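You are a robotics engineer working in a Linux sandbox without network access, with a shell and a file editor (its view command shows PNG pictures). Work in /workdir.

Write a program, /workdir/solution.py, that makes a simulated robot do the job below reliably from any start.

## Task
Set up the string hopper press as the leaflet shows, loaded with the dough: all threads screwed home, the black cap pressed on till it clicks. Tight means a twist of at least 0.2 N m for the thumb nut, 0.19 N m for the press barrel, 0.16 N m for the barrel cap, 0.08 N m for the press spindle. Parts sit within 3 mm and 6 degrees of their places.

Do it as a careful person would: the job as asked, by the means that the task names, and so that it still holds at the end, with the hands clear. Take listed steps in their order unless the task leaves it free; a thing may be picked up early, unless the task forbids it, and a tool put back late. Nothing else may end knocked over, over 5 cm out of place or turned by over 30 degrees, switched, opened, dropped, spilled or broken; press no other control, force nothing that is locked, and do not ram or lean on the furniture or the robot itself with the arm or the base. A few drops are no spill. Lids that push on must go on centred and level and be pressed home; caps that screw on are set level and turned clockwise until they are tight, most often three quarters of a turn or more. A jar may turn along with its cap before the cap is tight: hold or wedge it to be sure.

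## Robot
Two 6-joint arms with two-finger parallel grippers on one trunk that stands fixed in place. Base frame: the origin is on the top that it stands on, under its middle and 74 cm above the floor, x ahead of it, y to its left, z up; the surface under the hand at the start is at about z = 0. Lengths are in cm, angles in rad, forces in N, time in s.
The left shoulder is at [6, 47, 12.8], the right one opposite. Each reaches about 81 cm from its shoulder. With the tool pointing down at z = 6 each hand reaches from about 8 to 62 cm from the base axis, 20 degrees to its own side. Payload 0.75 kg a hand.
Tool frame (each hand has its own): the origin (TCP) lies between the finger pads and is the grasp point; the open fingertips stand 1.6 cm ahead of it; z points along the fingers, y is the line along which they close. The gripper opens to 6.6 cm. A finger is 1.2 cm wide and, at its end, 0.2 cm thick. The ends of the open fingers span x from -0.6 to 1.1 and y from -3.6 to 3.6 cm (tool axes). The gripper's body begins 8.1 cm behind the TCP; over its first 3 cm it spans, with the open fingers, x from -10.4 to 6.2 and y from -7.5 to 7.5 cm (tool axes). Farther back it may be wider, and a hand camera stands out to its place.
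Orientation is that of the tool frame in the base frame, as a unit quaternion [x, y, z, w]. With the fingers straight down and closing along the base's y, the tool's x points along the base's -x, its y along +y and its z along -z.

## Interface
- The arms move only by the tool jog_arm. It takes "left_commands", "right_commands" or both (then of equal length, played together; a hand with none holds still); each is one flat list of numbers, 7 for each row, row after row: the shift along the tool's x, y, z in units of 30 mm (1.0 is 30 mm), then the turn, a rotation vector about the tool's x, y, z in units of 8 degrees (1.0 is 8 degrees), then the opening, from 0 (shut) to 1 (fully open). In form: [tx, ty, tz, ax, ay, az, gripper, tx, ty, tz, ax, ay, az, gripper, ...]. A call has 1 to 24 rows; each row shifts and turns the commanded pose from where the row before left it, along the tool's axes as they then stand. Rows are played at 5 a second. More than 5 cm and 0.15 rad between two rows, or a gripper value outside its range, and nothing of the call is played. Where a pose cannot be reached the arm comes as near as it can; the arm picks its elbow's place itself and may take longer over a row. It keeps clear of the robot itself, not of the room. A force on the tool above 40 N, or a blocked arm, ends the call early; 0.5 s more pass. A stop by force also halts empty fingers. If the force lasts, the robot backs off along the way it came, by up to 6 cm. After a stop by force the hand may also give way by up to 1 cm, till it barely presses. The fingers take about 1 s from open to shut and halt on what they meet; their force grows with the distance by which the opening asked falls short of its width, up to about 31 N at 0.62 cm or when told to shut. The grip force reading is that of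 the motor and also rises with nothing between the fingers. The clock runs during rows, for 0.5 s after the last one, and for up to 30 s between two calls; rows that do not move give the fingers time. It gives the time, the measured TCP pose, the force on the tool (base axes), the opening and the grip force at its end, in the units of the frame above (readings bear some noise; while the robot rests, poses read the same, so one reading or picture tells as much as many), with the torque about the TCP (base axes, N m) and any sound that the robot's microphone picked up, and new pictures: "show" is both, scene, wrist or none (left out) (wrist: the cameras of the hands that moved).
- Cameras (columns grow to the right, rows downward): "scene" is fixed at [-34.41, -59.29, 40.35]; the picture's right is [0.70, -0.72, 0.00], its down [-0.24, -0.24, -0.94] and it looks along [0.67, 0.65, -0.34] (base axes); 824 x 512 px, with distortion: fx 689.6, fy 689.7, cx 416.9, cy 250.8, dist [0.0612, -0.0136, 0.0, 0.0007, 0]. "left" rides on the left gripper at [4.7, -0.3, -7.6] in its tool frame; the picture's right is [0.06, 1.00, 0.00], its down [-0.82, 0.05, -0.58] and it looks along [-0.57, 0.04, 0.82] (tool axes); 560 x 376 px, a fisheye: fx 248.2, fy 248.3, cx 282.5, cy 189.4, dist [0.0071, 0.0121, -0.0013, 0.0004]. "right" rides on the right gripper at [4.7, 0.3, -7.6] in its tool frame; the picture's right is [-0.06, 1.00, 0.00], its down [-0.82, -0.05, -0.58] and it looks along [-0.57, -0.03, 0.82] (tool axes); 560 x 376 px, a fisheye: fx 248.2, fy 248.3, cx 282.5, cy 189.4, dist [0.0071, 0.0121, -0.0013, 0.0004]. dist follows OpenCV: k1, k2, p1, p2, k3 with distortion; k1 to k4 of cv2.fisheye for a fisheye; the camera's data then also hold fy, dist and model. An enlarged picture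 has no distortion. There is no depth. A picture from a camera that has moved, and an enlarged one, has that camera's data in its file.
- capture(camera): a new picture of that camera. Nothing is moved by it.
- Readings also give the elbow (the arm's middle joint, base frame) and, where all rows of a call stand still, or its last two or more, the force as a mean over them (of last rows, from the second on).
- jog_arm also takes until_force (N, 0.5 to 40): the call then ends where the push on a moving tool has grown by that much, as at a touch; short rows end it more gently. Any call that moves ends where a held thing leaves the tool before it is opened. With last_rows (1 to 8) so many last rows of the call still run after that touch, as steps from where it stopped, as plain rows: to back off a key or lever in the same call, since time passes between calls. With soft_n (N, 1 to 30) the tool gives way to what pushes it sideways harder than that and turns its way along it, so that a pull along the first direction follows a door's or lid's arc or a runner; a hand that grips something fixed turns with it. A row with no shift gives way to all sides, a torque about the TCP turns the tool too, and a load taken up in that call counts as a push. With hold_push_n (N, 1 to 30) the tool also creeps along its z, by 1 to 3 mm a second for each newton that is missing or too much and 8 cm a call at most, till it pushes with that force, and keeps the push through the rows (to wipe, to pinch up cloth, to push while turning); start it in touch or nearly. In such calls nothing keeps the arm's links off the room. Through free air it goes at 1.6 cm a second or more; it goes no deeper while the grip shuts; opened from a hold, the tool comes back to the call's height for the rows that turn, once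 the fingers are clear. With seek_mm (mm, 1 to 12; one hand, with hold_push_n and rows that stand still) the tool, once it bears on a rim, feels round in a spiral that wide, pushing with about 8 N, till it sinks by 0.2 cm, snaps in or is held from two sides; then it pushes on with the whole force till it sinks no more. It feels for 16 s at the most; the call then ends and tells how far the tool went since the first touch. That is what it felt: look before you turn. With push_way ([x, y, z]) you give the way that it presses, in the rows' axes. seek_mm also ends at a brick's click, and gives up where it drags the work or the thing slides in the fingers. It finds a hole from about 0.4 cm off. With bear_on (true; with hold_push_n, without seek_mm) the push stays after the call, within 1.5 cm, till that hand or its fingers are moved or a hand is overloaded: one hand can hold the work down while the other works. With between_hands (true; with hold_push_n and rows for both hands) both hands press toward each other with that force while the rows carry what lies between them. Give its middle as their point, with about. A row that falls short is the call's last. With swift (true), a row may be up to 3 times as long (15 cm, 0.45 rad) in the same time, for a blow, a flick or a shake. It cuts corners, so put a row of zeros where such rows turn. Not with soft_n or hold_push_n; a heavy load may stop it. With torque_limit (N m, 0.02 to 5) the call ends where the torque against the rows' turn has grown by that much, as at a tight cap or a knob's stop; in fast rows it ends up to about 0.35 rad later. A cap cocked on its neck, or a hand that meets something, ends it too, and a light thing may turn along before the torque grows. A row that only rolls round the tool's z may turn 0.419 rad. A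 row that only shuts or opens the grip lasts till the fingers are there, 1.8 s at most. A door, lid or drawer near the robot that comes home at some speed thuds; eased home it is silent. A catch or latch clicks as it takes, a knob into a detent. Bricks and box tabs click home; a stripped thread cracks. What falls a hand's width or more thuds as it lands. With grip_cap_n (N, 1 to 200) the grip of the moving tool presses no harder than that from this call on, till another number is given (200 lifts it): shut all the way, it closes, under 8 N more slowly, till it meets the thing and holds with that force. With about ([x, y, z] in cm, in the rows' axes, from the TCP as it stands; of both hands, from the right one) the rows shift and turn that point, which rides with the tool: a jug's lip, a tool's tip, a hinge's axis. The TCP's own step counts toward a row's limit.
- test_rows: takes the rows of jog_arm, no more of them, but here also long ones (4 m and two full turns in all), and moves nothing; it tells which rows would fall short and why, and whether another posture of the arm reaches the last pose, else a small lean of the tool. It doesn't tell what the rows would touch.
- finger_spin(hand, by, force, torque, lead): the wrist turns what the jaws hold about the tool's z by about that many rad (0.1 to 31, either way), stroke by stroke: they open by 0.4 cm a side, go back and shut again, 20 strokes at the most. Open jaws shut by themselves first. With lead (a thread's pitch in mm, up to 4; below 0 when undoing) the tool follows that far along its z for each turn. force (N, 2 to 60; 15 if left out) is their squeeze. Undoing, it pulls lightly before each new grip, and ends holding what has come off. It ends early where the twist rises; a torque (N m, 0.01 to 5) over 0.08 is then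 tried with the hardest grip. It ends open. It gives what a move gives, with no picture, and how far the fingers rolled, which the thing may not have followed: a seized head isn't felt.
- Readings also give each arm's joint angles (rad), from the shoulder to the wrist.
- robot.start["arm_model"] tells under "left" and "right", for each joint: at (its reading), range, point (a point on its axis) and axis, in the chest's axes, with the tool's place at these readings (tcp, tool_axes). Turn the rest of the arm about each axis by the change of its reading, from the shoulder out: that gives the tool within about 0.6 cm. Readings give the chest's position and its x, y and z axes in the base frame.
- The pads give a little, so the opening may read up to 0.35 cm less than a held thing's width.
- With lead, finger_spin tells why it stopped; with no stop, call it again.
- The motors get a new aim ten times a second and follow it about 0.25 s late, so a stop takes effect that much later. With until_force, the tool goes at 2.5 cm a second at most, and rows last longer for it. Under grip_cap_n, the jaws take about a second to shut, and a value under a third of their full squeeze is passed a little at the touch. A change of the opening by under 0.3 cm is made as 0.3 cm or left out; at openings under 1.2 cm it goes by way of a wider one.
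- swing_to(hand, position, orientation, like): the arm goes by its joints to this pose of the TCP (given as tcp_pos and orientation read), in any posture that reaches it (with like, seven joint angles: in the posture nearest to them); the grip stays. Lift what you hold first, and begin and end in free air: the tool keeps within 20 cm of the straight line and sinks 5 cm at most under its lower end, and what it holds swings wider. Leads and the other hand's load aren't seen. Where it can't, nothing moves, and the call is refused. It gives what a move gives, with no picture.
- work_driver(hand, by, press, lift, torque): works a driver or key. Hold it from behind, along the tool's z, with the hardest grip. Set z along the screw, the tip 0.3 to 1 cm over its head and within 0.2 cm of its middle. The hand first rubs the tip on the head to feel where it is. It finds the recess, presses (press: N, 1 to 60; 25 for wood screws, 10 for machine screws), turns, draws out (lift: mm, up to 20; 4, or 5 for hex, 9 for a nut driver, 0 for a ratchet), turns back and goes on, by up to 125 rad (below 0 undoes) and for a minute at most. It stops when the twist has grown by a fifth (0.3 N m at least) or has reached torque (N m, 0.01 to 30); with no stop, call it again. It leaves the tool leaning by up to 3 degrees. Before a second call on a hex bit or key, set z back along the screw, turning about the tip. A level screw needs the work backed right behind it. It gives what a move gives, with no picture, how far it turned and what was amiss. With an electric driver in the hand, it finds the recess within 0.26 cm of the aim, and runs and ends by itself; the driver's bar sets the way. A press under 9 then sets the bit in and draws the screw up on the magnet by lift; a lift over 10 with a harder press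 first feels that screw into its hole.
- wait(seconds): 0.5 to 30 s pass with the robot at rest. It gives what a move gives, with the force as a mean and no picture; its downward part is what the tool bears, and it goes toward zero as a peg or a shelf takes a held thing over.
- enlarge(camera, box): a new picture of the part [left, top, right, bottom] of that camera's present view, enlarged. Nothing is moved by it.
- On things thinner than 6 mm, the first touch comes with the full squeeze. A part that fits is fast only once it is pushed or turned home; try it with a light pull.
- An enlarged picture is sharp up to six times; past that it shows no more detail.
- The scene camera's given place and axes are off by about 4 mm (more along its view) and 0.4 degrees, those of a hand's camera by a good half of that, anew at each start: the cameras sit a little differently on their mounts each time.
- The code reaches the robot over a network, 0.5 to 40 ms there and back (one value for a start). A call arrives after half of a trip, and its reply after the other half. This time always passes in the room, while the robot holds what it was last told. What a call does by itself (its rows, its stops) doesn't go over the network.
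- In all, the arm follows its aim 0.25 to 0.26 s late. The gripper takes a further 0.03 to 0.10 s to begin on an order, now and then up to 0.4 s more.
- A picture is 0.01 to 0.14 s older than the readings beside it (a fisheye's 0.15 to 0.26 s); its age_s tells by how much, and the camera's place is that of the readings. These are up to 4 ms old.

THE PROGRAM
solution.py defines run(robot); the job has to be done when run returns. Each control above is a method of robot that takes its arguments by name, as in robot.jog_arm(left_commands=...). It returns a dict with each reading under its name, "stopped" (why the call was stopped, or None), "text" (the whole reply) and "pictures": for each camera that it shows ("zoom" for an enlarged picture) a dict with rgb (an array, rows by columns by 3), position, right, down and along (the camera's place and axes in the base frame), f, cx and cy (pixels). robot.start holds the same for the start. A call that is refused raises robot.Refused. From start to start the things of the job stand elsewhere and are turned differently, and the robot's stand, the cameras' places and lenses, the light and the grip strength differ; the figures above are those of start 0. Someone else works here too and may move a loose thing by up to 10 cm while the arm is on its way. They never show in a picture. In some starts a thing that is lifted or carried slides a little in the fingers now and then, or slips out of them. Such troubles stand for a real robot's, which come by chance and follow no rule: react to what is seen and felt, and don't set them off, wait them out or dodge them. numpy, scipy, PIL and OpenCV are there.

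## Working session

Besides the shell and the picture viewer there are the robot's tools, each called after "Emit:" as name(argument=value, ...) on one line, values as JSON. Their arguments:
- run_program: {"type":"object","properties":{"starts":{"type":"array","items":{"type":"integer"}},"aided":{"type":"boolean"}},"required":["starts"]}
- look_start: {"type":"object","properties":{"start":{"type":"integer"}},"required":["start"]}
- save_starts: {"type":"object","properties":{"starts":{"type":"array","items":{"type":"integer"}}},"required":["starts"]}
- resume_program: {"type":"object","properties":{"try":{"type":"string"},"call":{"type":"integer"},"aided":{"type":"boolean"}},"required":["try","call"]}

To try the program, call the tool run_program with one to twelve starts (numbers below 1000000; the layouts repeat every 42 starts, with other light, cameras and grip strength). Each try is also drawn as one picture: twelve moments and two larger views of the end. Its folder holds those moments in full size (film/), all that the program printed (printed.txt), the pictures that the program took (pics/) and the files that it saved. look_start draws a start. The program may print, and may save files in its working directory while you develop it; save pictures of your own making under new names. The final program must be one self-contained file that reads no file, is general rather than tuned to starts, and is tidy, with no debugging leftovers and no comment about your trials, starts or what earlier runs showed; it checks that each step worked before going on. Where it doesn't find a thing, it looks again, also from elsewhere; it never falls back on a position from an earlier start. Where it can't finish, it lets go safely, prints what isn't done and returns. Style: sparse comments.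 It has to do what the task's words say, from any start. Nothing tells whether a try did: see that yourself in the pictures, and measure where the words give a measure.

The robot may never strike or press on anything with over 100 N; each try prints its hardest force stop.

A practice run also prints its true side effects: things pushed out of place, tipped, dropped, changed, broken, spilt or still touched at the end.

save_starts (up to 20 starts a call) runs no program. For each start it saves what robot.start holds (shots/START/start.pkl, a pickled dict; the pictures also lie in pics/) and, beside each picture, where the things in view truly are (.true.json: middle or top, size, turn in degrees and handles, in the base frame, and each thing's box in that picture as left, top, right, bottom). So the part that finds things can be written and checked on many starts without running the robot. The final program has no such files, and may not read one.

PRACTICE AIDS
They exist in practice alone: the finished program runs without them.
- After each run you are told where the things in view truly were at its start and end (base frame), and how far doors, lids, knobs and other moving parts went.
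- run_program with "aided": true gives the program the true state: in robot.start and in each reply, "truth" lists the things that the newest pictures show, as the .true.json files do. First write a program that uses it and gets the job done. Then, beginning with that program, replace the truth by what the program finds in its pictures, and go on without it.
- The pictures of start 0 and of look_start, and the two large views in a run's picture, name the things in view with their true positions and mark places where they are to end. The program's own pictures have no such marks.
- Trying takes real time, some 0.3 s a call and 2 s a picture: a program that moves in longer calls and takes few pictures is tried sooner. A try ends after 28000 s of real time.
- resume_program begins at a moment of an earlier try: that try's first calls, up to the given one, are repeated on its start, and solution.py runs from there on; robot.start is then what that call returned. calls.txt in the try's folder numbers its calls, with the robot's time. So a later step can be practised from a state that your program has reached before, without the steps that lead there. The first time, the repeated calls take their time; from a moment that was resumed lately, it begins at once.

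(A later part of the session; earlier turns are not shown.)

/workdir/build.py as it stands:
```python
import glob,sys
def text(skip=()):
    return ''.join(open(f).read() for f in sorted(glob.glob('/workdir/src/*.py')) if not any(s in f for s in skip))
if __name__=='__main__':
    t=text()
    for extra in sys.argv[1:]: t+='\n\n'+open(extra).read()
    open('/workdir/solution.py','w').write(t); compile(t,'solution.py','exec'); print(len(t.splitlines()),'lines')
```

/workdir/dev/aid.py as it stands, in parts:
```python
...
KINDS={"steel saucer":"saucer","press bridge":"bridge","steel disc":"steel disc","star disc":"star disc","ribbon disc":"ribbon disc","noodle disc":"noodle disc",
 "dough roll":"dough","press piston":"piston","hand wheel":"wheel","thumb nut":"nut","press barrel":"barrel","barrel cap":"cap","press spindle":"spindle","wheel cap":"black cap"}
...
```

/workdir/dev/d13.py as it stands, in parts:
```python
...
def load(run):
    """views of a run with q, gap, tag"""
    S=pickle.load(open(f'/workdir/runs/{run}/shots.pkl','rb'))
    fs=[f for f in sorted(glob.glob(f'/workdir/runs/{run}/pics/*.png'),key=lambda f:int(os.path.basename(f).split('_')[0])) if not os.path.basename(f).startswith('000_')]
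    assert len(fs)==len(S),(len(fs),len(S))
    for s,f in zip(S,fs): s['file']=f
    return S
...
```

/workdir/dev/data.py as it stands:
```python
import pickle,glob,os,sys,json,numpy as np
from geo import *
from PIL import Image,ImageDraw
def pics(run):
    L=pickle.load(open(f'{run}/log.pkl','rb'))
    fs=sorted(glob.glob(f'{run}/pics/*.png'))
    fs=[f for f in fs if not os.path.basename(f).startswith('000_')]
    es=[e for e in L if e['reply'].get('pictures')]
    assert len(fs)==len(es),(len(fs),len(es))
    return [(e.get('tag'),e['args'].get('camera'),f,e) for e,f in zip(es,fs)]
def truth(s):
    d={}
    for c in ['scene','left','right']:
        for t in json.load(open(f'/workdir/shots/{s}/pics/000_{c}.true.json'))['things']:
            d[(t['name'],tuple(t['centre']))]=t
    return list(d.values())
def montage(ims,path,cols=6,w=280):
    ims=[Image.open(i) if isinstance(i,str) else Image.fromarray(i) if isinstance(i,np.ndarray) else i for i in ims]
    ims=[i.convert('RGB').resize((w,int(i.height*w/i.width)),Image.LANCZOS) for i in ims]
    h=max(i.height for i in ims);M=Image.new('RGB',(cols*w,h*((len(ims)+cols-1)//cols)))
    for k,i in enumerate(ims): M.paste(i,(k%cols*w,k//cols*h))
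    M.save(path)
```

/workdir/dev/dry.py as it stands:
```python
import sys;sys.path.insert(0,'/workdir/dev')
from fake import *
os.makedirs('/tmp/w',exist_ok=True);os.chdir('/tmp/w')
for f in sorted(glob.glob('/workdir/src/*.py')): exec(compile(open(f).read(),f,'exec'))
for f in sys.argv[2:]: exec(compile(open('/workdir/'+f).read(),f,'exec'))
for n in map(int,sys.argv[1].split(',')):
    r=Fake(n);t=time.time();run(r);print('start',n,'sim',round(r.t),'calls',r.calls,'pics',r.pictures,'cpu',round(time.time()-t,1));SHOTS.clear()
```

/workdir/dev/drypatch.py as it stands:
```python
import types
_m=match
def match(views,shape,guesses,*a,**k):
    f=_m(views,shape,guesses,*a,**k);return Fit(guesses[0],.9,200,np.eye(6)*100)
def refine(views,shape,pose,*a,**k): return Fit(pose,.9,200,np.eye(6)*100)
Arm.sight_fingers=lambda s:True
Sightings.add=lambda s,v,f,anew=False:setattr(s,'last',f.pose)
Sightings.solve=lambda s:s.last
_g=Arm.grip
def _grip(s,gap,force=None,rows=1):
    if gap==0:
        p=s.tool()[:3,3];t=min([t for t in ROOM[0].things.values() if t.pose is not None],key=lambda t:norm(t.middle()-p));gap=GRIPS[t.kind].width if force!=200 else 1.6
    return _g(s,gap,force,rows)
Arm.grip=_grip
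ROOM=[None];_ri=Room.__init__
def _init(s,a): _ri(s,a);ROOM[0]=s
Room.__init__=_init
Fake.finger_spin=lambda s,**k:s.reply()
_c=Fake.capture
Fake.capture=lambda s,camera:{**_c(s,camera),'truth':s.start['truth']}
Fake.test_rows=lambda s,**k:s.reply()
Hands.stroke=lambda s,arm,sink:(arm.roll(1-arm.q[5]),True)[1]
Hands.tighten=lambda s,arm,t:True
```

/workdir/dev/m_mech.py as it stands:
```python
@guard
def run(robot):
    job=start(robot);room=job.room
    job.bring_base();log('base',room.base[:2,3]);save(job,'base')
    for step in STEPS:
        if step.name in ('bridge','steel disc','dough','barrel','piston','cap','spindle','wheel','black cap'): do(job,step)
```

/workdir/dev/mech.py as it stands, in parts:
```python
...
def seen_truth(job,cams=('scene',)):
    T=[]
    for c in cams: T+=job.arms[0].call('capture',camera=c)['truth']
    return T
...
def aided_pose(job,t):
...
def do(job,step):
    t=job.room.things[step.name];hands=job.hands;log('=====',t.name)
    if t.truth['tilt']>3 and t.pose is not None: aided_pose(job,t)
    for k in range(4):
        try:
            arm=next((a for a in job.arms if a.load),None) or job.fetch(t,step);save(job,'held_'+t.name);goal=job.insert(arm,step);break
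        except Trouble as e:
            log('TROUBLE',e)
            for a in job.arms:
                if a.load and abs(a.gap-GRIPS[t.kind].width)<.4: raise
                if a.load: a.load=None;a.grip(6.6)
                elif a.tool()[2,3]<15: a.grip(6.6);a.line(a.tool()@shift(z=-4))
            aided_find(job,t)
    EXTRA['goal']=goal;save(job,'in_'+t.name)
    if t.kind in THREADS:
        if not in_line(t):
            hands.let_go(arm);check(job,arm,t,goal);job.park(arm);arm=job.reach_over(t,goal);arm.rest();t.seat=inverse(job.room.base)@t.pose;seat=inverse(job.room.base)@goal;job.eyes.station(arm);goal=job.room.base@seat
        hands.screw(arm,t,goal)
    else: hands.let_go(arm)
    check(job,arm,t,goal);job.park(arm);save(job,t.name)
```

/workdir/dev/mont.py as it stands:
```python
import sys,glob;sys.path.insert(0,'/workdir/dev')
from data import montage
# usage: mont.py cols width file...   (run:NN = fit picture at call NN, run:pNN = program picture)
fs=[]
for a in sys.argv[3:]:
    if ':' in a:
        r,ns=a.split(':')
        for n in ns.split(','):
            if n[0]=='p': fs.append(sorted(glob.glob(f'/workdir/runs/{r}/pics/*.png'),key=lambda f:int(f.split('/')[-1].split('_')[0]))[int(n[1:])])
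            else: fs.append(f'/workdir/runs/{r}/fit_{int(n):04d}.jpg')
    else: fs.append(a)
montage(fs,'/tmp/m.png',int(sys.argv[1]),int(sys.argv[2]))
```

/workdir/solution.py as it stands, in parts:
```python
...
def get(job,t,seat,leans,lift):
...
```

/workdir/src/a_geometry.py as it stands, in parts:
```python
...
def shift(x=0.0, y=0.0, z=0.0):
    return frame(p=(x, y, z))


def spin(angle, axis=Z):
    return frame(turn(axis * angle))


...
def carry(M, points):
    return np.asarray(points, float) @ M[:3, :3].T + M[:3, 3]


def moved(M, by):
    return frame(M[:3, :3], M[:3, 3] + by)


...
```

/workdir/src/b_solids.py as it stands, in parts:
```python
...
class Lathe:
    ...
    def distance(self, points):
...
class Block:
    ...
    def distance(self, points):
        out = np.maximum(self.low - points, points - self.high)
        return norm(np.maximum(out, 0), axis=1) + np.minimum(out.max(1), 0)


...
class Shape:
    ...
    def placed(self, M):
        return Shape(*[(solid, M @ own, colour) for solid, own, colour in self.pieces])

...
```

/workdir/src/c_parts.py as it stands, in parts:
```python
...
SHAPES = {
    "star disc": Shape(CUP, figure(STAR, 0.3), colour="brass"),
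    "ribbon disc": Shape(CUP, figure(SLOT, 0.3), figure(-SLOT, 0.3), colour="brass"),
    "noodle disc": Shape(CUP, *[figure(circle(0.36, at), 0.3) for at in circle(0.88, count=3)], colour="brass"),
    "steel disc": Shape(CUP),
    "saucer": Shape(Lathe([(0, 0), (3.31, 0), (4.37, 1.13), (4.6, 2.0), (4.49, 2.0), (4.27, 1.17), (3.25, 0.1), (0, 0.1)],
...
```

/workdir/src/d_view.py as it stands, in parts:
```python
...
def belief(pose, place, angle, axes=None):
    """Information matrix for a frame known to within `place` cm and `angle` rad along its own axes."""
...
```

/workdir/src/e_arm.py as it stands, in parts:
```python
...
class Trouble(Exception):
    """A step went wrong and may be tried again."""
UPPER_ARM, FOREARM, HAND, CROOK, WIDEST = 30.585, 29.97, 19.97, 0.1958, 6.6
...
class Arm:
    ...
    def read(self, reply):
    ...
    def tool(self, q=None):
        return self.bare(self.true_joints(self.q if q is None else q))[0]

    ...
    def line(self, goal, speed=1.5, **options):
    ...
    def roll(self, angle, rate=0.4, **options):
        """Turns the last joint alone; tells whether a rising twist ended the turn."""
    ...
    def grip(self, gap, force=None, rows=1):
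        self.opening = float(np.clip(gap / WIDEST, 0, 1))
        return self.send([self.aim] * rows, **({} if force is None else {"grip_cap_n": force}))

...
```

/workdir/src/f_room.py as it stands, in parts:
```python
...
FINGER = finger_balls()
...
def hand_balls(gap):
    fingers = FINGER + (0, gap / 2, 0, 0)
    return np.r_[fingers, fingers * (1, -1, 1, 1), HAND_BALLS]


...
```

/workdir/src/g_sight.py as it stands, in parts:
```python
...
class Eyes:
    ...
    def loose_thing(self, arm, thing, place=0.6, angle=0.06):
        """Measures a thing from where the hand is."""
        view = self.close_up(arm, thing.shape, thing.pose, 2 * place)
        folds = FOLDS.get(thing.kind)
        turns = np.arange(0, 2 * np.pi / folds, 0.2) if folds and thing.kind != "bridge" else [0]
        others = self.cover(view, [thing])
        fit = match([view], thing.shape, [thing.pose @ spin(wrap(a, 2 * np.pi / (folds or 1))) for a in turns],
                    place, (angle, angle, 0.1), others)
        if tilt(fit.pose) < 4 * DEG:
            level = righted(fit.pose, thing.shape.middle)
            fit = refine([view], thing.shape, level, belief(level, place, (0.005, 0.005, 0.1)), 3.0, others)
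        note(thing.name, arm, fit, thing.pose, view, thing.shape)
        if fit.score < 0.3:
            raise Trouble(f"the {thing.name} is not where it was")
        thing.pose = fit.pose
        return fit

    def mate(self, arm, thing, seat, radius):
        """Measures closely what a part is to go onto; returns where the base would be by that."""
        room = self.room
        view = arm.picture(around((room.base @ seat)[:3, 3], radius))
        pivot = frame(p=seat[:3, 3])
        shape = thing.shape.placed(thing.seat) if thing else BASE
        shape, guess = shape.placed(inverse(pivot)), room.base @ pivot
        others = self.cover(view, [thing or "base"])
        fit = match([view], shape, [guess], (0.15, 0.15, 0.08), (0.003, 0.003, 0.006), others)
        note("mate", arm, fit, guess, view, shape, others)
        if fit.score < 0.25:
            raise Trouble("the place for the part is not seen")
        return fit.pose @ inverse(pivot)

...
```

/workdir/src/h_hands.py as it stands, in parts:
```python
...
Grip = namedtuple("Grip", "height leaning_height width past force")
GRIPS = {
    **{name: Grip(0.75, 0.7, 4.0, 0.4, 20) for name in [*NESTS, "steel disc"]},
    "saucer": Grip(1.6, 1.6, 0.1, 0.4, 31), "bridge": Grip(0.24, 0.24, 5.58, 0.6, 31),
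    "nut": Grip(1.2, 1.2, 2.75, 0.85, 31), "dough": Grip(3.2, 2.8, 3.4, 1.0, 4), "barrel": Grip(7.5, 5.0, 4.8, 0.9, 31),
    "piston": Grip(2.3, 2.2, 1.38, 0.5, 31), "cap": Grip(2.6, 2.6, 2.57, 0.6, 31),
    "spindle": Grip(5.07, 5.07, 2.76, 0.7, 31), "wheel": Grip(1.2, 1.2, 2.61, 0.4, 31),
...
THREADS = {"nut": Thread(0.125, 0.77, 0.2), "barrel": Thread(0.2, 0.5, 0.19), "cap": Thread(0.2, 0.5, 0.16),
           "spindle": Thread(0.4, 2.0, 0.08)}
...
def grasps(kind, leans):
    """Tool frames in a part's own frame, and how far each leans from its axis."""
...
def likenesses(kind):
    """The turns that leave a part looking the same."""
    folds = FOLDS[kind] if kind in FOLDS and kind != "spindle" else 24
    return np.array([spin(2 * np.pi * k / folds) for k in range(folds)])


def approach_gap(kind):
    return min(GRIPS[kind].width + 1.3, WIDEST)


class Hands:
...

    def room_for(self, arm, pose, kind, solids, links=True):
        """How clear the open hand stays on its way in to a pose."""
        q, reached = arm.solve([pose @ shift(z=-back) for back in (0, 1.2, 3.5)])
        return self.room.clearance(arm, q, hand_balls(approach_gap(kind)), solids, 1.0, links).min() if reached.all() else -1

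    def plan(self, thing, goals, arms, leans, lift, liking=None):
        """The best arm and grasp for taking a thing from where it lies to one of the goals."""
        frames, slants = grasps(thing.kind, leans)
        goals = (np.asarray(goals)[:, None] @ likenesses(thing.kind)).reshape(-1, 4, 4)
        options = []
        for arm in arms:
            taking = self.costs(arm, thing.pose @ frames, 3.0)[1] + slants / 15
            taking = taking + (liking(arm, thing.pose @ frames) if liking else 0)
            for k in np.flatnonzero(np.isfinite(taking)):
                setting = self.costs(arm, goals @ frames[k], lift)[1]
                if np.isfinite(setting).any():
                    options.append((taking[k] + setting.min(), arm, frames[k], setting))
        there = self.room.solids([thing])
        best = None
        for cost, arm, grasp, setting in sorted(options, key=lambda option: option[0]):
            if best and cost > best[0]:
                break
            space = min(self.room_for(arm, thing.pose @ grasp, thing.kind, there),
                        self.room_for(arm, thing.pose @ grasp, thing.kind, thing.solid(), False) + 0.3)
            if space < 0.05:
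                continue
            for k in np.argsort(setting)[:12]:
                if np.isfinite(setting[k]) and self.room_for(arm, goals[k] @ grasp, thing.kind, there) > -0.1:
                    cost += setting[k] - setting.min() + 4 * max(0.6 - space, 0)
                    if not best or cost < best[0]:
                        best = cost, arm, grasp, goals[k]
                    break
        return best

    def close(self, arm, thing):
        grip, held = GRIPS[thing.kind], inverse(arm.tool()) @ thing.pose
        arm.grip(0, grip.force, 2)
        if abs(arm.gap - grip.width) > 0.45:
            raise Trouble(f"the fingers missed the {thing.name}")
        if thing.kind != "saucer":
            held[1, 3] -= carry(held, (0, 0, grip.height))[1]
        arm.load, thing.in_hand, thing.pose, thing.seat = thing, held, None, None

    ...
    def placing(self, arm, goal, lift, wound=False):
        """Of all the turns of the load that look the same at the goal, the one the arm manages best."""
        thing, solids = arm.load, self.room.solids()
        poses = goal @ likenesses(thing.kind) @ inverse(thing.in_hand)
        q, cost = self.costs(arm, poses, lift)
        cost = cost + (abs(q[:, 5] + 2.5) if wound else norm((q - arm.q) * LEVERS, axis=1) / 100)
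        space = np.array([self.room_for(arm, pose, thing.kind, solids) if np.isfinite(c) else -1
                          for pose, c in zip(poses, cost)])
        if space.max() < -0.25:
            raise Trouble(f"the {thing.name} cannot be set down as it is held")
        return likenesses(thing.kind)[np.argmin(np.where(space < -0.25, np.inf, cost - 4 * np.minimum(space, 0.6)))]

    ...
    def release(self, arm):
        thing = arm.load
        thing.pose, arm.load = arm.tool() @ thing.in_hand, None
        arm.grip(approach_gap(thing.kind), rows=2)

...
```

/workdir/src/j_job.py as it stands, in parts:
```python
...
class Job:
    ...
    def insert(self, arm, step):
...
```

```bash
cd /workdir
python - <<'E'
import re
p='src/h_hands.py';s=open(p).read()
s=s.replace('''    return np.array([spin(2 * np.pi * k / folds) for k in range(folds)])


def approach_gap(kind):
    return min(GRIPS[kind].width + 1.3, WIDEST)
''','''    return np.array([spin(2 * np.pi * k / folds) for k in range(folds)])


def approach_gap(kind, leaving=False):
    return min(GRIPS[kind].width + (0.55 if leaving and kind == "piston" else 1.3), WIDEST)
''')
s=s.replace('''    def room_for(self, arm, pose, kind, solids, links=True):''','''    def room_for(self, arm, pose, kind, solids, links=True, leaving=False):''')
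s=s.replace('''hand_balls(approach_gap(kind)), solids, 1.0, links).min() if reached.all() else -1''','''hand_balls(approach_gap(kind, leaving)), solids, 1.0, links).min() if reached.all() else -1''')
s=s.replace('''self.room_for(arm, goals[k] @ grasp, thing.kind, there) > -0.1''','''self.room_for(arm, goals[k] @ grasp, thing.kind, there, True, True) > -0.1''')
s=s.replace('''self.room_for(arm, pose, thing.kind, solids) if np''','''self.room_for(arm, pose, thing.kind, solids, True, True) if np''')
s=s.replace('''        arm.grip(approach_gap(thing.kind), rows=2)''','''        arm.grip(approach_gap(thing.kind, True), rows=2)''')
open(p,'w').write(s)
E
python dev/dry.py 3,2,13,7,9 dev/aid.py dev/drypatch.py dev/mech.py dev/m_mech.py; grep -E "TROUBLE|=====" /tmp/w/log.txt | head -70
```

```text
crash
start 3 sim 743 calls 564 pics 111 cpu 50.6
crash
start 2 sim 764 calls 582 pics 114 cpu 41.8
crash
start 13 sim 730 calls 563 pics 111 cpu 52.4
crash
start 7 sim 829 calls 596 pics 115 cpu 34.9
crash
start 9 sim 713 calls 567 pics 113 cpu 44.9
  158 #85 ===== bridge
  192 #113 ===== steel disc
  222 #139 ===== dough
  252 #165 ===== barrel
  291 #196 ===== piston
  399 #280 TROUBLE the piston could not be brought to the press
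  511 #371 TROUBLE the piston could not be brought to the press
  622 #462 TROUBLE the piston could not be brought to the press
  734 #553 TROUBLE the piston could not be brought to the press
  182 #665 ===== bridge
  216 #693 ===== steel disc
  246 #719 ===== dough
  278 #745 ===== barrel
  347 #798 ===== piston
  448 #878 TROUBLE the piston could not be brought to the press
  552 #965 TROUBLE the piston could not be brought to the press
  656 #1052 TROUBLE the piston could not be brought to the press
  760 #1139 TROUBLE the piston could not be brought to the press
  150 #1230 ===== bridge
  183 #1257 ===== steel disc
  214 #1283 ===== dough
  247 #1310 ===== barrel
  287 #1341 ===== piston
  393 #1425 TROUBLE the piston could not be brought to the press
  502 #1516 TROUBLE the piston could not be brought to the press
  612 #1607 TROUBLE the piston could not be brought to the press
  721 #1698 TROUBLE the piston could not be brought to the press
  122 #1776 ===== bridge
  155 #1804 ===== steel disc
  190 #1832 ===== dough
  236 #1863 ===== barrel
  302 #1913 ===== piston
  428 #2003 TROUBLE the piston could not be brought to the press
  558 #2100 TROUBLE the piston could not be brought to the press
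  688 #2197 TROUBLE the piston could not be brought to the press
  818 #2294 TROUBLE the piston could not be brought to the press
  149 #2388 ===== bridge
  181 #2415 ===== steel disc
  213 #2441 ===== dough
  253 #2472 ===== barrel
  323 #2524 ===== piston
  417 #2604 TROUBLE the piston could not be brought to the press
  514 #2691 TROUBLE the piston could not be brought to the press
  612 #2778 TROUBLE the piston could not be brought to the press
  709 #2865 TROUBLE the piston could not be brought to the press
```

```bash
cd /workdir && cat > /tmp/t1.py <<'E'
import sys;sys.path.insert(0,'/workdir/dev')
from lib import *
fr,sl=grasps('piston',(0,))
B=SHAPES['barrel'].placed(shift(z=7.48))
for gap in (1.38,1.93,2.2):
    b=hand_balls(gap);M=shift(z=12.99)@fr[0]
    p=carry(M,b[:,:3]);d=B.distance(p,5)-b[:,3];k=d.argmin();print(gap,d.min(),b[k],p[k])
print(FINGER[:14])
E
python /tmp/t1.py
```

```text
1.38 0.3155358358348796 [1.133 1.206 0.235 0.379] [-0.773  1.206 16.105]
1.93 0.09658088270614074 [1.133 1.481 0.235 0.379] [-0.773  1.481 16.105]
2.2 -0.005416421746480438 [1.133 1.616 0.235 0.379] [-0.773  1.616 16.105]
[[-0.486  0.155  1.48   0.143]
 [-0.204  0.155  1.48   0.143]
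 [ 0.078  0.155  1.48   0.143]
 [ 0.36   0.155  1.48   0.143]
 [ 0.642  0.155  1.48   0.143]
 [ 0.924  0.155  1.48   0.143]
 [-0.44   0.242  1.18   0.2  ]
 [-0.157  0.242  1.18   0.2  ]
 [ 0.126  0.242  1.18   0.2  ]
 [ 0.409  0.242  1.18   0.2  ]
 [ 0.692  0.242  1.18   0.2  ]
 [ 0.975  0.242  1.18   0.2  ]
 [-0.395  0.329  0.88   0.257]
 [-0.111  0.329  0.88   0.257]]
```

```bash
cd /workdir && python - <<'E'
p='dev/drypatch.py';s=open(p).read()
s=s.replace("Hands.stroke=lambda s,arm,sink:(arm.roll(1-arm.q[5]),True)[1]","Hands.stroke=lambda s,arm,sink:(arm.roll(1-arm.q[5]),arm.line(moved(arm.tool(),-THREADS[arm.load.kind].length*Z)),True)[2]")
open(p,'w').write(s)
p='src/h_hands.py';s=open(p).read()
s=s.replace('"piston": Grip(2.3, 2.2, 1.38, 0.5, 31)','"piston": Grip(2.4, 2.2, 1.38, 0.45, 31)')
open(p,'w').write(s)
E
python dev/dry.py 3,2,13,7,9 dev/aid.py dev/drypatch.py dev/mech.py dev/m_mech.py; grep -E "TROUBLE|=====|Error" /tmp/w/log.txt | head -90
```

```text
start 3 sim 509 calls 367 pics 88 cpu 6.1
start 2 sim 580 calls 416 pics 100 cpu 7.7
start 13 sim 500 calls 366 pics 89 cpu 6.2
crash
start 7 sim 926 calls 712 pics 150 cpu 19.2
crash
start 9 sim 472 calls 343 pics 89 cpu 10.1
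  158 #85 ===== bridge
  192 #113 ===== steel disc
  222 #139 ===== dough
  252 #165 ===== barrel
  292 #197 ===== piston
  333 #229 ===== cap
  368 #258 ===== spindle
  436 #310 ===== wheel
  473 #339 ===== black cap
  182 #468 ===== bridge
  216 #496 ===== steel disc
  246 #522 ===== dough
  278 #548 ===== barrel
  348 #602 ===== piston
  382 #629 ===== cap
  438 #675 ===== spindle
  506 #727 ===== wheel
  543 #755 ===== black cap
  150 #867 ===== bridge
  183 #894 ===== steel disc
  214 #920 ===== dough
  247 #947 ===== barrel
  288 #979 ===== piston
  327 #1010 ===== cap
  372 #1044 ===== spindle
  437 #1095 ===== wheel
  469 #1123 ===== black cap
  122 #1216 ===== bridge
  155 #1244 ===== steel disc
  190 #1272 ===== dough
  236 #1303 ===== barrel
  302 #1354 ===== piston
  348 #1386 ===== cap
  404 #1432 ===== spindle
  468 #1483 ===== wheel
  502 #1511 ===== black cap
  607 #1593 TROUBLE the black cap could not be brought to the press
  710 #1680 TROUBLE the black cap could not be brought to the press
  817 #1767 TROUBLE the black cap could not be brought to the press
  922 #1854 TROUBLE the black cap could not be brought to the press
UnboundLocalError: cannot access local variable 'goal' where it is not associated with a value
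  149 #1944 ===== bridge
  181 #1971 ===== steel disc
  213 #1997 ===== dough
  253 #2028 ===== barrel
  323 #2081 ===== piston
  362 #2110 ===== cap
  419 #2156 ===== spindle
  427 #2160 TROUBLE no arm can take the spindle
  438 #2171 TROUBLE no arm can take the spindle
  450 #2182 TROUBLE no arm can take the spindle
  461 #2193 TROUBLE no arm can take the spindle
UnboundLocalError: cannot access local variable 'goal' where it is not associated with a value
```

```bash
cd /workdir && python build.py dev/aid.py dev/mech.py dev/m_mech.py
```

```text
1880 lines
```

Emit:
run_program(starts=[3,2,13], aided=true)

```text
start 3: the program ran to its end; ended at 321 s after 231 calls; force stops 0; side effects: none; picture: runs/021_start3/film.png
truly, at the start (base frame, cm): press base middle [37.7, -4.0, 4.5], turned 10.0 degrees; steel saucer middle [29.2, 32.6, 1.9], turned -171.0 degrees; press bridge middle [46.0, 27.5, 2.6], turned -90.0 degrees; steel disc middle [20.9, -20.0, 1.5], turned 126.0 degrees; star disc middle [5.2, 28.6, 0.6], turned 129.0 degrees; ribbon disc middle [6.5, 15.7, 0.6], turned 126.0 degrees; noodle disc middle [14.1, 17.2, 0.6], turned 107.0 degrees; dough roll middle [38.8, -36.7, 3.3], turned -3.0 degrees; press piston middle [22.3, -45.8, 2.1], turned -145.0 degrees; hand wheel middle [35.6, -22.3, 1.7], turned 67.0 degrees; thumb nut middle [35.9, 23.4, 1.8], turned -55.0 degrees; thumb nut middle [37.3, 14.2, 1.8], turned 173.0 degrees; press barrel middle [45.3, -22.7, 5.2], turned 90.0 degrees; barrel cap middle [45.3, -31.5, 2.6], turned 90.0 degrees; press spindle middle [26.8, -36.8, 2.2], turned 8.0 degrees; wheel cap middle [37.5, -42.9, 1.7], turned -105.0 degrees
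truly, at the end (base frame, cm): press base middle [21.2, -6.5, 4.5], turned 10.0 degrees; steel saucer middle [29.2, 32.6, 1.9], turned -171.0 degrees; press bridge middle [20.7, -4.2, 7.7], turned -171.0 degrees; steel disc middle [20.6, -4.2, 8.5], turned 54.0 degrees; star disc middle [5.2, 28.6, 0.6], turned 129.0 degrees; ribbon disc middle [6.5, 15.7, 0.6], turned 126.0 degrees; noodle disc middle [14.1, 17.2, 0.6], turned 107.0 degrees; dough roll middle [38.8, -36.6, 3.3], turned -5.0 degrees; press piston middle [22.3, -45.8, 2.1], turned -145.0 degrees; hand wheel middle [35.6, -22.3, 1.7], turned 67.0 degrees; thumb nut middle [35.9, 23.4, 1.8], turned -55.0 degrees; thumb nut middle [37.3, 14.2, 1.8], turned 173.0 degrees; press barrel middle [45.3, -22.7, 5.2], turned 90.0 degrees; barrel cap middle [45.3, -31.5, 2.6], turned 90.0 degrees; press spindle middle [26.8, -36.8, 2.2], turned 8.0 degrees; wheel cap middle [37.5, -42.9, 1.7], turned -105.0 degrees
crash

start 2: the program ran to its end; ended at 356 s after 239 calls; force stops 0; side effects: none; picture: runs/021_start2/film.png
truly, at the start (base frame, cm): press base middle [41.2, 7.4, 4.5], turned -91.0 degrees; steel saucer middle [34.5, 42.0, 1.9], turned -90.0 degrees; press bridge middle [46.0, 37.5, 2.6], turned -90.0 degrees; steel disc middle [22.8, -9.7, 1.5], turned 123.0 degrees; star disc middle [22.2, 44.4, 1.5], turned 77.0 degrees; ribbon disc middle [23.1, 23.0, 1.5], turned 124.0 degrees; noodle disc middle [3.9, 22.0, 0.6], turned 108.0 degrees; dough roll middle [22.9, -18.5, 3.3], turned 5.0 degrees; press piston middle [21.7, -30.8, 2.3], turned 57.0 degrees; hand wheel middle [34.0, -11.7, 1.7], turned -11.0 degrees; thumb nut middle [38.9, 30.8, 1.8],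 turned -117.0 degrees; thumb nut middle [36.5, 25.1, 1.8], turned 102.0 degrees; press barrel middle [44.4, -11.4, 3.6], turned -127.0 degrees; barrel cap middle [30.2, -27.3, 2.6], turned -70.0 degrees; press spindle middle [32.8, -45.7, 1.3], turned -76.0 degrees; wheel cap middle [40.8, -31.6, 1.7], turned -73.0 degrees
truly, at the end (base frame, cm): press base middle [19.8, 3.4, 4.5], turned -86.0 degrees; steel saucer middle [34.5, 42.0, 1.9], turned -90.0 degrees; press bridge middle [22.2, 3.6, 7.7], turned -86.0 degrees; steel disc middle [22.1, 3.5, 8.5], turned -160.0 degrees; star disc middle [22.2, 44.4, 1.5], turned 77.0 degrees; ribbon disc middle [23.1, 23.0, 1.5], turned 124.0 degrees; noodle disc middle [3.9, 22.0, 0.6], turned 108.0 degrees; dough roll middle [22.2, 3.4, 10.6], turned 126.0 degrees; press piston middle [21.7, -30.8, 2.3], turned 57.0 degrees; hand wheel middle [33.9, -11.7, 1.7], turned -12.0 degrees; thumb nut middle [38.9, 30.8, 1.8], turned -117.0 degrees; thumb nut middle [36.5, 25.1, 1.8], turned 102.0 degrees; press barrel middle [40.7, -8.4, 3.3], turned 155.0 degrees; barrel cap middle [30.2, -27.3, 2.6], turned -70.0 degrees; press spindle middle [32.8, -45.7, 1.3], turned -76.0 degrees; wheel cap middle [40.8, -31.6, 1.7], turned -73.0 degrees
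trouble a straight move leaves the arm's range

start 13: the program ran to its end; ended at 357 s after 244 calls; force stops 0; side effects: none; picture: runs/021_start13/film.png
truly, at the start (base frame, cm): press base middle [32.8, -3.4, 4.5], turned 167.0 degrees; steel saucer middle [34.6, 35.2, 1.9], turned 0.0 degrees; press bridge middle [46.0, 27.5, 2.6], turned -90.0 degrees; steel disc middle [22.1, -37.4, 1.5], turned 100.0 degrees; star disc middle [17.0, 37.1, 0.6], turned 18.0 degrees; ribbon disc middle [24.8, 29.7, 1.5], turned -9.0 degrees; noodle disc middle [18.9, 26.2, 1.0], turned -100.0 degrees; dough roll middle [36.7, -36.7, 3.3], turned 98.0 degrees; press piston middle [42.4, -46.3, 1.9], turned -127.0 degrees; hand wheel middle [26.7, -24.3, 1.7], turned -46.0 degrees; thumb nut middle [33.5, 21.5, 1.8], turned 90.0 degrees; thumb nut middle [35.3, 17.1, 1.8], turned -172.0 degrees; press barrel middle [45.3, -22.7, 5.2], turned 90.0 degrees; barrel cap middle [51.8, -40.0, 2.3], turned -175.0 degrees; press spindle middle [35.9, -28.9, 2.2], turned -149.0 degrees; wheel cap middle [26.1, -44.6, 1.7], turned 62.0 degrees
truly, at the end (base frame, cm): press base middle [17.6, -2.0, 4.5], turned -171.0 degrees; steel saucer middle [34.6, 35.2, 1.9], turned 0.0 degrees; press bridge middle [17.9, -4.4, 7.7], turned -171.0 degrees; steel disc middle [18.0, -4.3, 8.5], turned 54.0 degrees; star disc middle [17.0, 37.1, 0.6], turned 18.0 degrees; ribbon disc middle [24.8, 29.7, 1.5], turned -9.0 degrees; noodle disc middle [18.9, 26.2, 1.0], turned -100.0 degrees; dough roll middle [36.7, -36.9, 3.3], turned 98.0 degrees; press piston middle [42.4, -46.3, 1.9], turned -127.0 degrees; hand wheel middle [26.7, -24.3, 1.7], turned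 -46.0 degrees; thumb nut middle [33.5, 21.5, 1.8], turned 90.0 degrees; thumb nut middle [35.3, 17.1, 1.8], turned -172.0 degrees; press barrel middle [45.3, -22.7, 5.2], turned 90.0 degrees; barrel cap middle [51.8, -40.0, 2.3], turned -175.0 degrees; press spindle middle [35.4, -28.2, 2.2], turned 140.0 degrees; wheel cap middle [26.1, -44.6, 1.7], turned 62.0 degrees
crash
```

```bash
cd /workdir; for s in 3 13 2; do echo "--- $s"; sed -n '/===== dough/,$p' runs/021_start$s/log.txt | cut -c1-230 | head -42; done
```

```text
--- 3
  237 #157 ===== dough
  242 #161 dough r score 0.63 n 193 moved [0.03 0.18 0.39] [-0.1 -0.2 -0. ]
  250 #167 TROUBLE the fingers missed the dough
  256 #174 refound {'name': 'dough roll', 'centre': [38.8, -36.7, 3.3], 'size': [3.4, 3.4, 4.8], 'yaw': -4.0, 'tilt': 0, 'foot_top_z': [0.9, 5.7]}
  263 #180 dough r score 0.61 n 189 moved [0.08 0.17 0.22] [-0.1  0.  -0. ]
  271 #186 TROUBLE the fingers missed the dough
  277 #193 refound {'name': 'dough roll', 'centre': [38.8, -36.6, 3.3], 'size': [3.4, 3.4, 4.8], 'yaw': -4.0, 'tilt': 0, 'foot_top_z': [0.9, 5.7]}
  284 #199 dough r score 0.62 n 192 moved [0.02 0.24 0.25] [-0.1 -0.  -0. ]
  291 #203 TROUBLE the fingers missed the dough
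  297 #210 refound {'name': 'dough roll', 'centre': [38.7, -36.4, 3.3], 'size': [3.4, 3.4, 4.8], 'yaw': -5.0, 'tilt': 0, 'foot_top_z': [0.9, 5.7]}
  304 #216 dough r score 0.67 n 202 moved [0.04 0.17 0.22] [-0.1  0.1 -0. ]
  312 #222 TROUBLE the fingers missed the dough
  319 #229 refound {'name': 'dough roll', 'centre': [38.8, -36.6, 3.3], 'size': [3.4, 3.4, 4.8], 'yaw': -5.0, 'tilt': 0, 'foot_top_z': [0.9, 5.7]}
  321 #231 Traceback (most recent call last):
  File "solution.py", line 1844, in run
    try: f(robot)
         ~^^^^^^^
  File "solution.py", line 1880, in run
    if step.name in ('bridge','steel disc','dough','barrel','piston','cap','spindle','wheel','black cap'): do(job,step)
                                                                                                           ~~^^^^^^^^^^
  File "solution.py", line 1866, in do
    EXTRA['goal']=goal;save(job,'in_'+t.name)
                  ^^^^
UnboundLocalError: cannot access local variable 'goal' where it is not associated with a value

--- 13
  244 #160 ===== dough
  252 #165 dough r score 0.88 n 190 moved [ 0.07  0.27 -0.03] [-0.3  0.2 -0. ]
  260 #171 TROUBLE the fingers missed the dough
  270 #179 refound {'name': 'dough roll', 'centre': [36.7, -36.7, 3.3], 'size': [3.4, 3.4, 4.8], 'yaw': 98.0, 'tilt': 0, 'foot_top_z': [0.9, 5.7]}
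  280 #186 dough r score 0.87 n 191 moved [ 0.12  0.16 -0.03] [-0.2  0.2 -0. ]
  287 #191 TROUBLE the fingers missed the dough
  297 #199 refound {'name': 'dough roll', 'centre': [36.7, -36.7, 3.3], 'size': [3.4, 3.4, 4.8], 'yaw': 98.0, 'tilt': 0, 'foot_top_z': [0.9, 5.7]}
  307 #206 dough r score 0.88 n 189 moved [ 0.07  0.21 -0.03] [-0.2  0.3  0. ]
  315 #212 TROUBLE the fingers missed the dough
  325 #220 refound {'name': 'dough roll', 'centre': [36.7, -36.9, 3.3], 'size': [3.4, 3.4, 4.8], 'yaw': 98.0, 'tilt': 0, 'foot_top_z': [0.9, 5.7]}
  336 #227 dough r score 0.76 n 184 moved [ 0.01  0.24 -0.26] [-0.3 -0.2  0. ]
  345 #234 TROUBLE the fingers missed the dough
  355 #242 refound {'name': 'dough roll', 'centre': [36.7, -36.9, 3.3], 'size': [3.4, 3.4, 4.8], 'yaw': 98.0, 'tilt': 0, 'foot_top_z': [0.9, 5.7]}
  357 #244 Traceback (most recent call last):
  File "solution.py", line 1844, in run
    try: f(robot)
         ~^^^^^^^
  File "solution.py", line 1880, in run
    if step.name in ('bridge','steel disc','dough','barrel','piston','cap','spindle','wheel','black cap'): do(job,step)
                                                                                                           ~~^^^^^^^^^^
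  File "solution.py", line 1866, in do
    EXTRA['goal']=goal;save(job,'in_'+t.name)
                  ^^^^
UnboundLocalError: cannot access local variable 'goal' where it is not associated with a value

--- 2
  280 #183 ===== dough
  285 #187 dough r score 0.79 n 211 moved [0.44 0.31 0.13] [ 0.2 -0.1 -0. ]
  292 #192 TROUBLE the fingers missed the dough
  300 #199 refound {'name': 'dough roll', 'centre': [22.8, -18.4, 3.3], 'size': [3.4, 3.4, 4.8], 'yaw': 5.0, 'tilt': 0, 'foot_top_z': [0.9, 5.7]}
  308 #205 dough r score 0.79 n 211 moved [0.46 0.24 0.14] [0.1 0.  0. ]
  314 #210 grip r off [ 0.1  -0.14 -0.02] [-0.5 -0.1  0.1] gap 3.07 sq 5.7 F [1.13 1.42 0.  ]
  317 #213 held dough r score 0.30 n 142 moved [-0.01 -0.19  0.13] [-0.   0.2  0.6]
  317 #213 SAVED held_dough
  322 #216 station r score 0.51 n 427 moved [-0.    0.17 -0.02] [-0.1 -0.2  0.3]
  322 #217 mate r score 0.80 n 305 moved [ 0.03 -0.19  0.04] [-0.  0.  0.]
  322 #218 held dough r score 0.39 n 122 moved [-0.04 -0.01 -0.12] [ 0.1  2.3 -0.1]
  328 #221 sink r off [-0.   -0.09  0.16] [ 0.1 -0.1 -0. ] gap 2.86 sq 3.6 F [3.2 9.3 0.5] 0.05
  329 #222 sink r off [-0.05 -0.04 -0.22] [-0.1 -0.1  0. ] gap 2.88 sq 4.0 F [1.1 0.9 5.9] 0.3
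  330 #223 sunk True xyz [22.05  3.48 11.7 ] q5 -1.950 lead 0.001 T -0.01 gap 2.86 sq 3 [-1.  1. -1.]
  330 #223 SAVED in_dough
  334 #227 station r score 0.51 n 425 moved [-0.   -0.04 -0.16] [ 0.6  0.2 -0.4]
  334 #228 check dough r score 0.85 n 184 moved [-0.07  0.06  0.51] [-0.5 -0.1  0. ]
  334 #228    truth dough [22.2, 3.4, 10.6] local [ 0.34  2.79 10.7 ] yaw 126.0 tilt 0 [8.2, 13.0]
  334 #228    seat [0.12 2.85 8.39]
  340 #230 SAVED dough
  340 #230 ===== barrel
  344 #233 barrel r score 0.20 n 211 moved [-3.16 -2.44 -0.01] [-32.2  54.1  61.8]
  355 #238 barrel r score 0.12 n 599 moved [0.14 0.18 0.66] [ 0.9  2.1 -2.2]
  355 #238 TROUBLE the barrel is not where it was
  356 #239 TROUBLE a straight move leaves the arm's range
```

```bash
cd /workdir && sed -n '165,168p;184,187p' runs/021_start3/calls.txt | cut -c1-260; sed -n '190,193p;208,224p' runs/021_start2/calls.txt | cut -c1-200; python dev/mont.py 4 400 021_start2:205,213,218,228 021_start3:161,180 021_start13:165,227
```

```text
165 246.6 s jog_arm
166 247.3 s jog_arm
167 249.7 s jog_arm
168 251.2 s jog_arm
184 268.1 s jog_arm
185 268.8 s jog_arm
186 270.9 s jog_arm
187 272.0 s jog_arm
190 289.1 s jog_arm
191 289.9 s jog_arm
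192 292.3 s jog_arm
193 293.4 s jog_arm
208 311.7 s jog_arm
209 312.5 s jog_arm
210 314.4 s jog_arm
211 316.2 s jog_arm
212 316.9 s jog_arm
213 316.9 s enlarge
214 321.8 s jog_arm
215 322.5 s jog_arm
216 322.5 s capture
217 322.6 s enlarge
218 322.7 s enlarge
219 324.5 s jog_arm
220 325.6 s jog_arm
221 327.8 s jog_arm
222 328.9 s jog_arm
223 329.6 s jog_arm
224 330.7 s jog_arm
```

View /tmp/m.png

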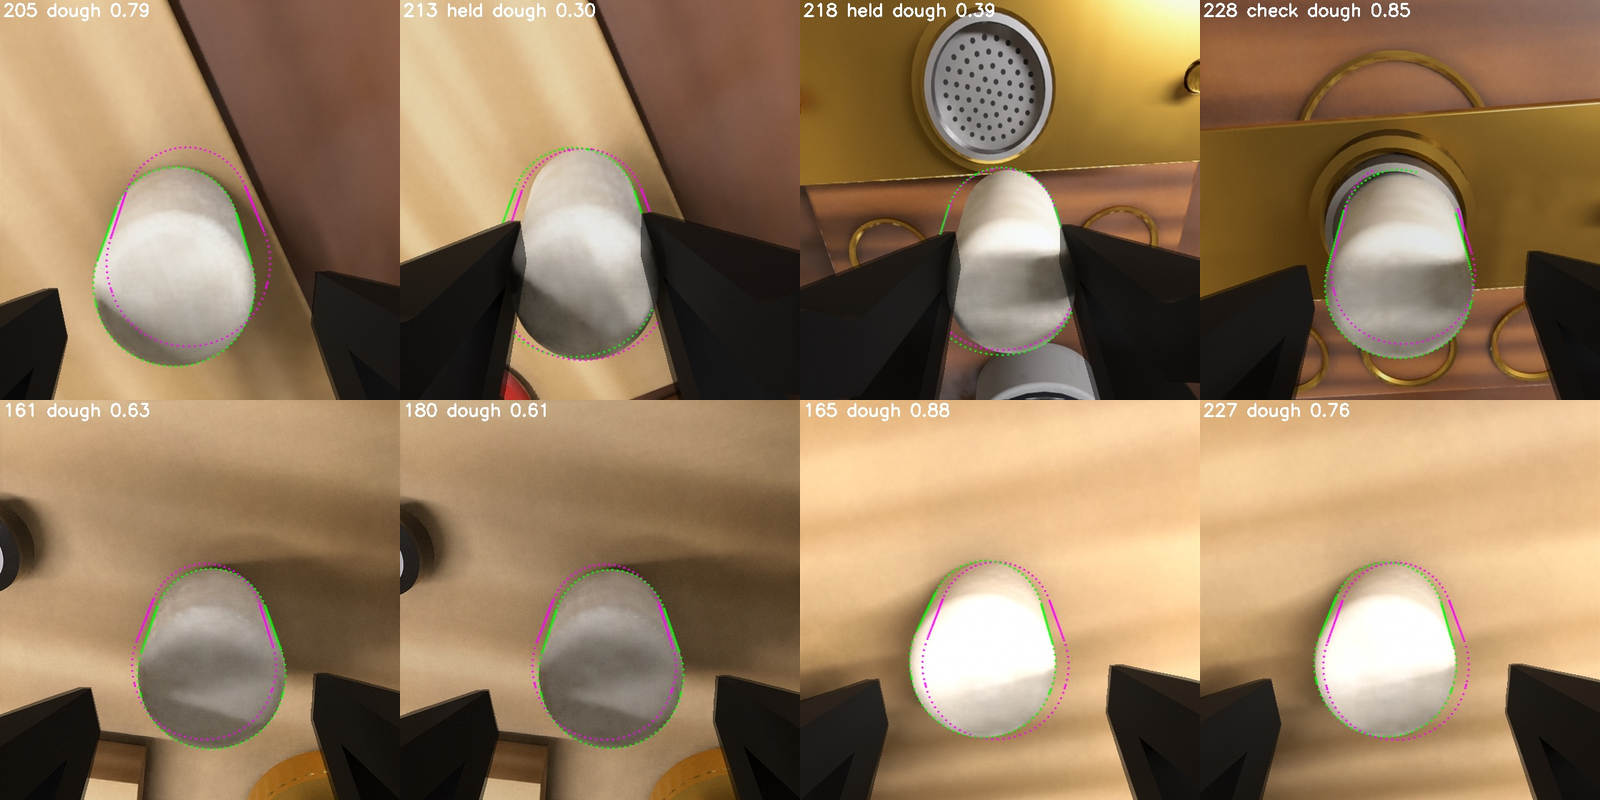

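```bash
cd /workdir
python - <<'E'
p='src/h_hands.py';s=open(p).read()
s=s.replace('"dough": Grip(3.2, 2.8, 3.4, 1.0, 4)','"dough": Grip(3.2, 2.8, 3.4, 1.0, 2.5)')
s=s.replace('''        if abs(arm.gap - grip.width) > 0.45:''','''        if not -0.45 - 0.6 * (thing.kind == "dough") < arm.gap - grip.width < 0.45:''')
open(p,'w').write(s)
p='src/g_sight.py';s=open(p).read()
s=s.replace('''        if fit.score < 0.25:
            raise Trouble(f"the {thing.name} is not seen in the hand")''','''        if fit.score < (0.12 if thing.kind == "dough" else 0.25):
            raise Trouble(f"the {thing.name} is not seen in the hand")''')
s=s.replace('''            fit = refine([view], thing.shape, level, belief(level, place, (0.005, 0.005, 0.1)), 3.0, others)
''','''            fit = refine([view], thing.shape, level, belief(level, place, (0.005, 0.005, 0.1)), 3.0, others)
''')
open(p,'w').write(s)
p='dev/mech.py';s=open(p).read()
s=s.replace("""    if t.truth['tilt']>3 and t.pose is not None: aided_pose(job,t)
""","""    T=[u for u in seen_truth(job) if KINDS.get(u['name'])==t.kind and t.kind!='nut']
    if T and t.pose is not None and t.seat is None: t.truth=T[0];aided_pose(job,t)
    elif t.truth['tilt']>3 and t.pose is not None: aided_pose(job,t)
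""")
s=s.replace("elif a.tool()[2,3]<15: a.grip(6.6);a.line(a.tool()@shift(z=-4))","elif a.tool()[2,3]<8: a.grip(6.6);a.line(moved(a.tool(),3*Z))")
s=s.replace("a.load and abs(a.gap-GRIPS[t.kind].width)<.4: raise","a.load and abs(a.gap-GRIPS[t.kind].width)<.6: raise")
open(p,'w').write(s)
E
python dev/dry.py 3,8 dev/aid.py dev/drypatch.py dev/mech.py dev/m_mech.py; grep -E "TROUBLE|Error" /tmp/w/log.txt | head; python build.py dev/aid.py dev/mech.py dev/m_mech.py
```

```text
start 3 sim 509 calls 376 pics 97 cpu 4.9
start 8 sim 552 calls 410 pics 108 cpu 5.4
1882 lines
```

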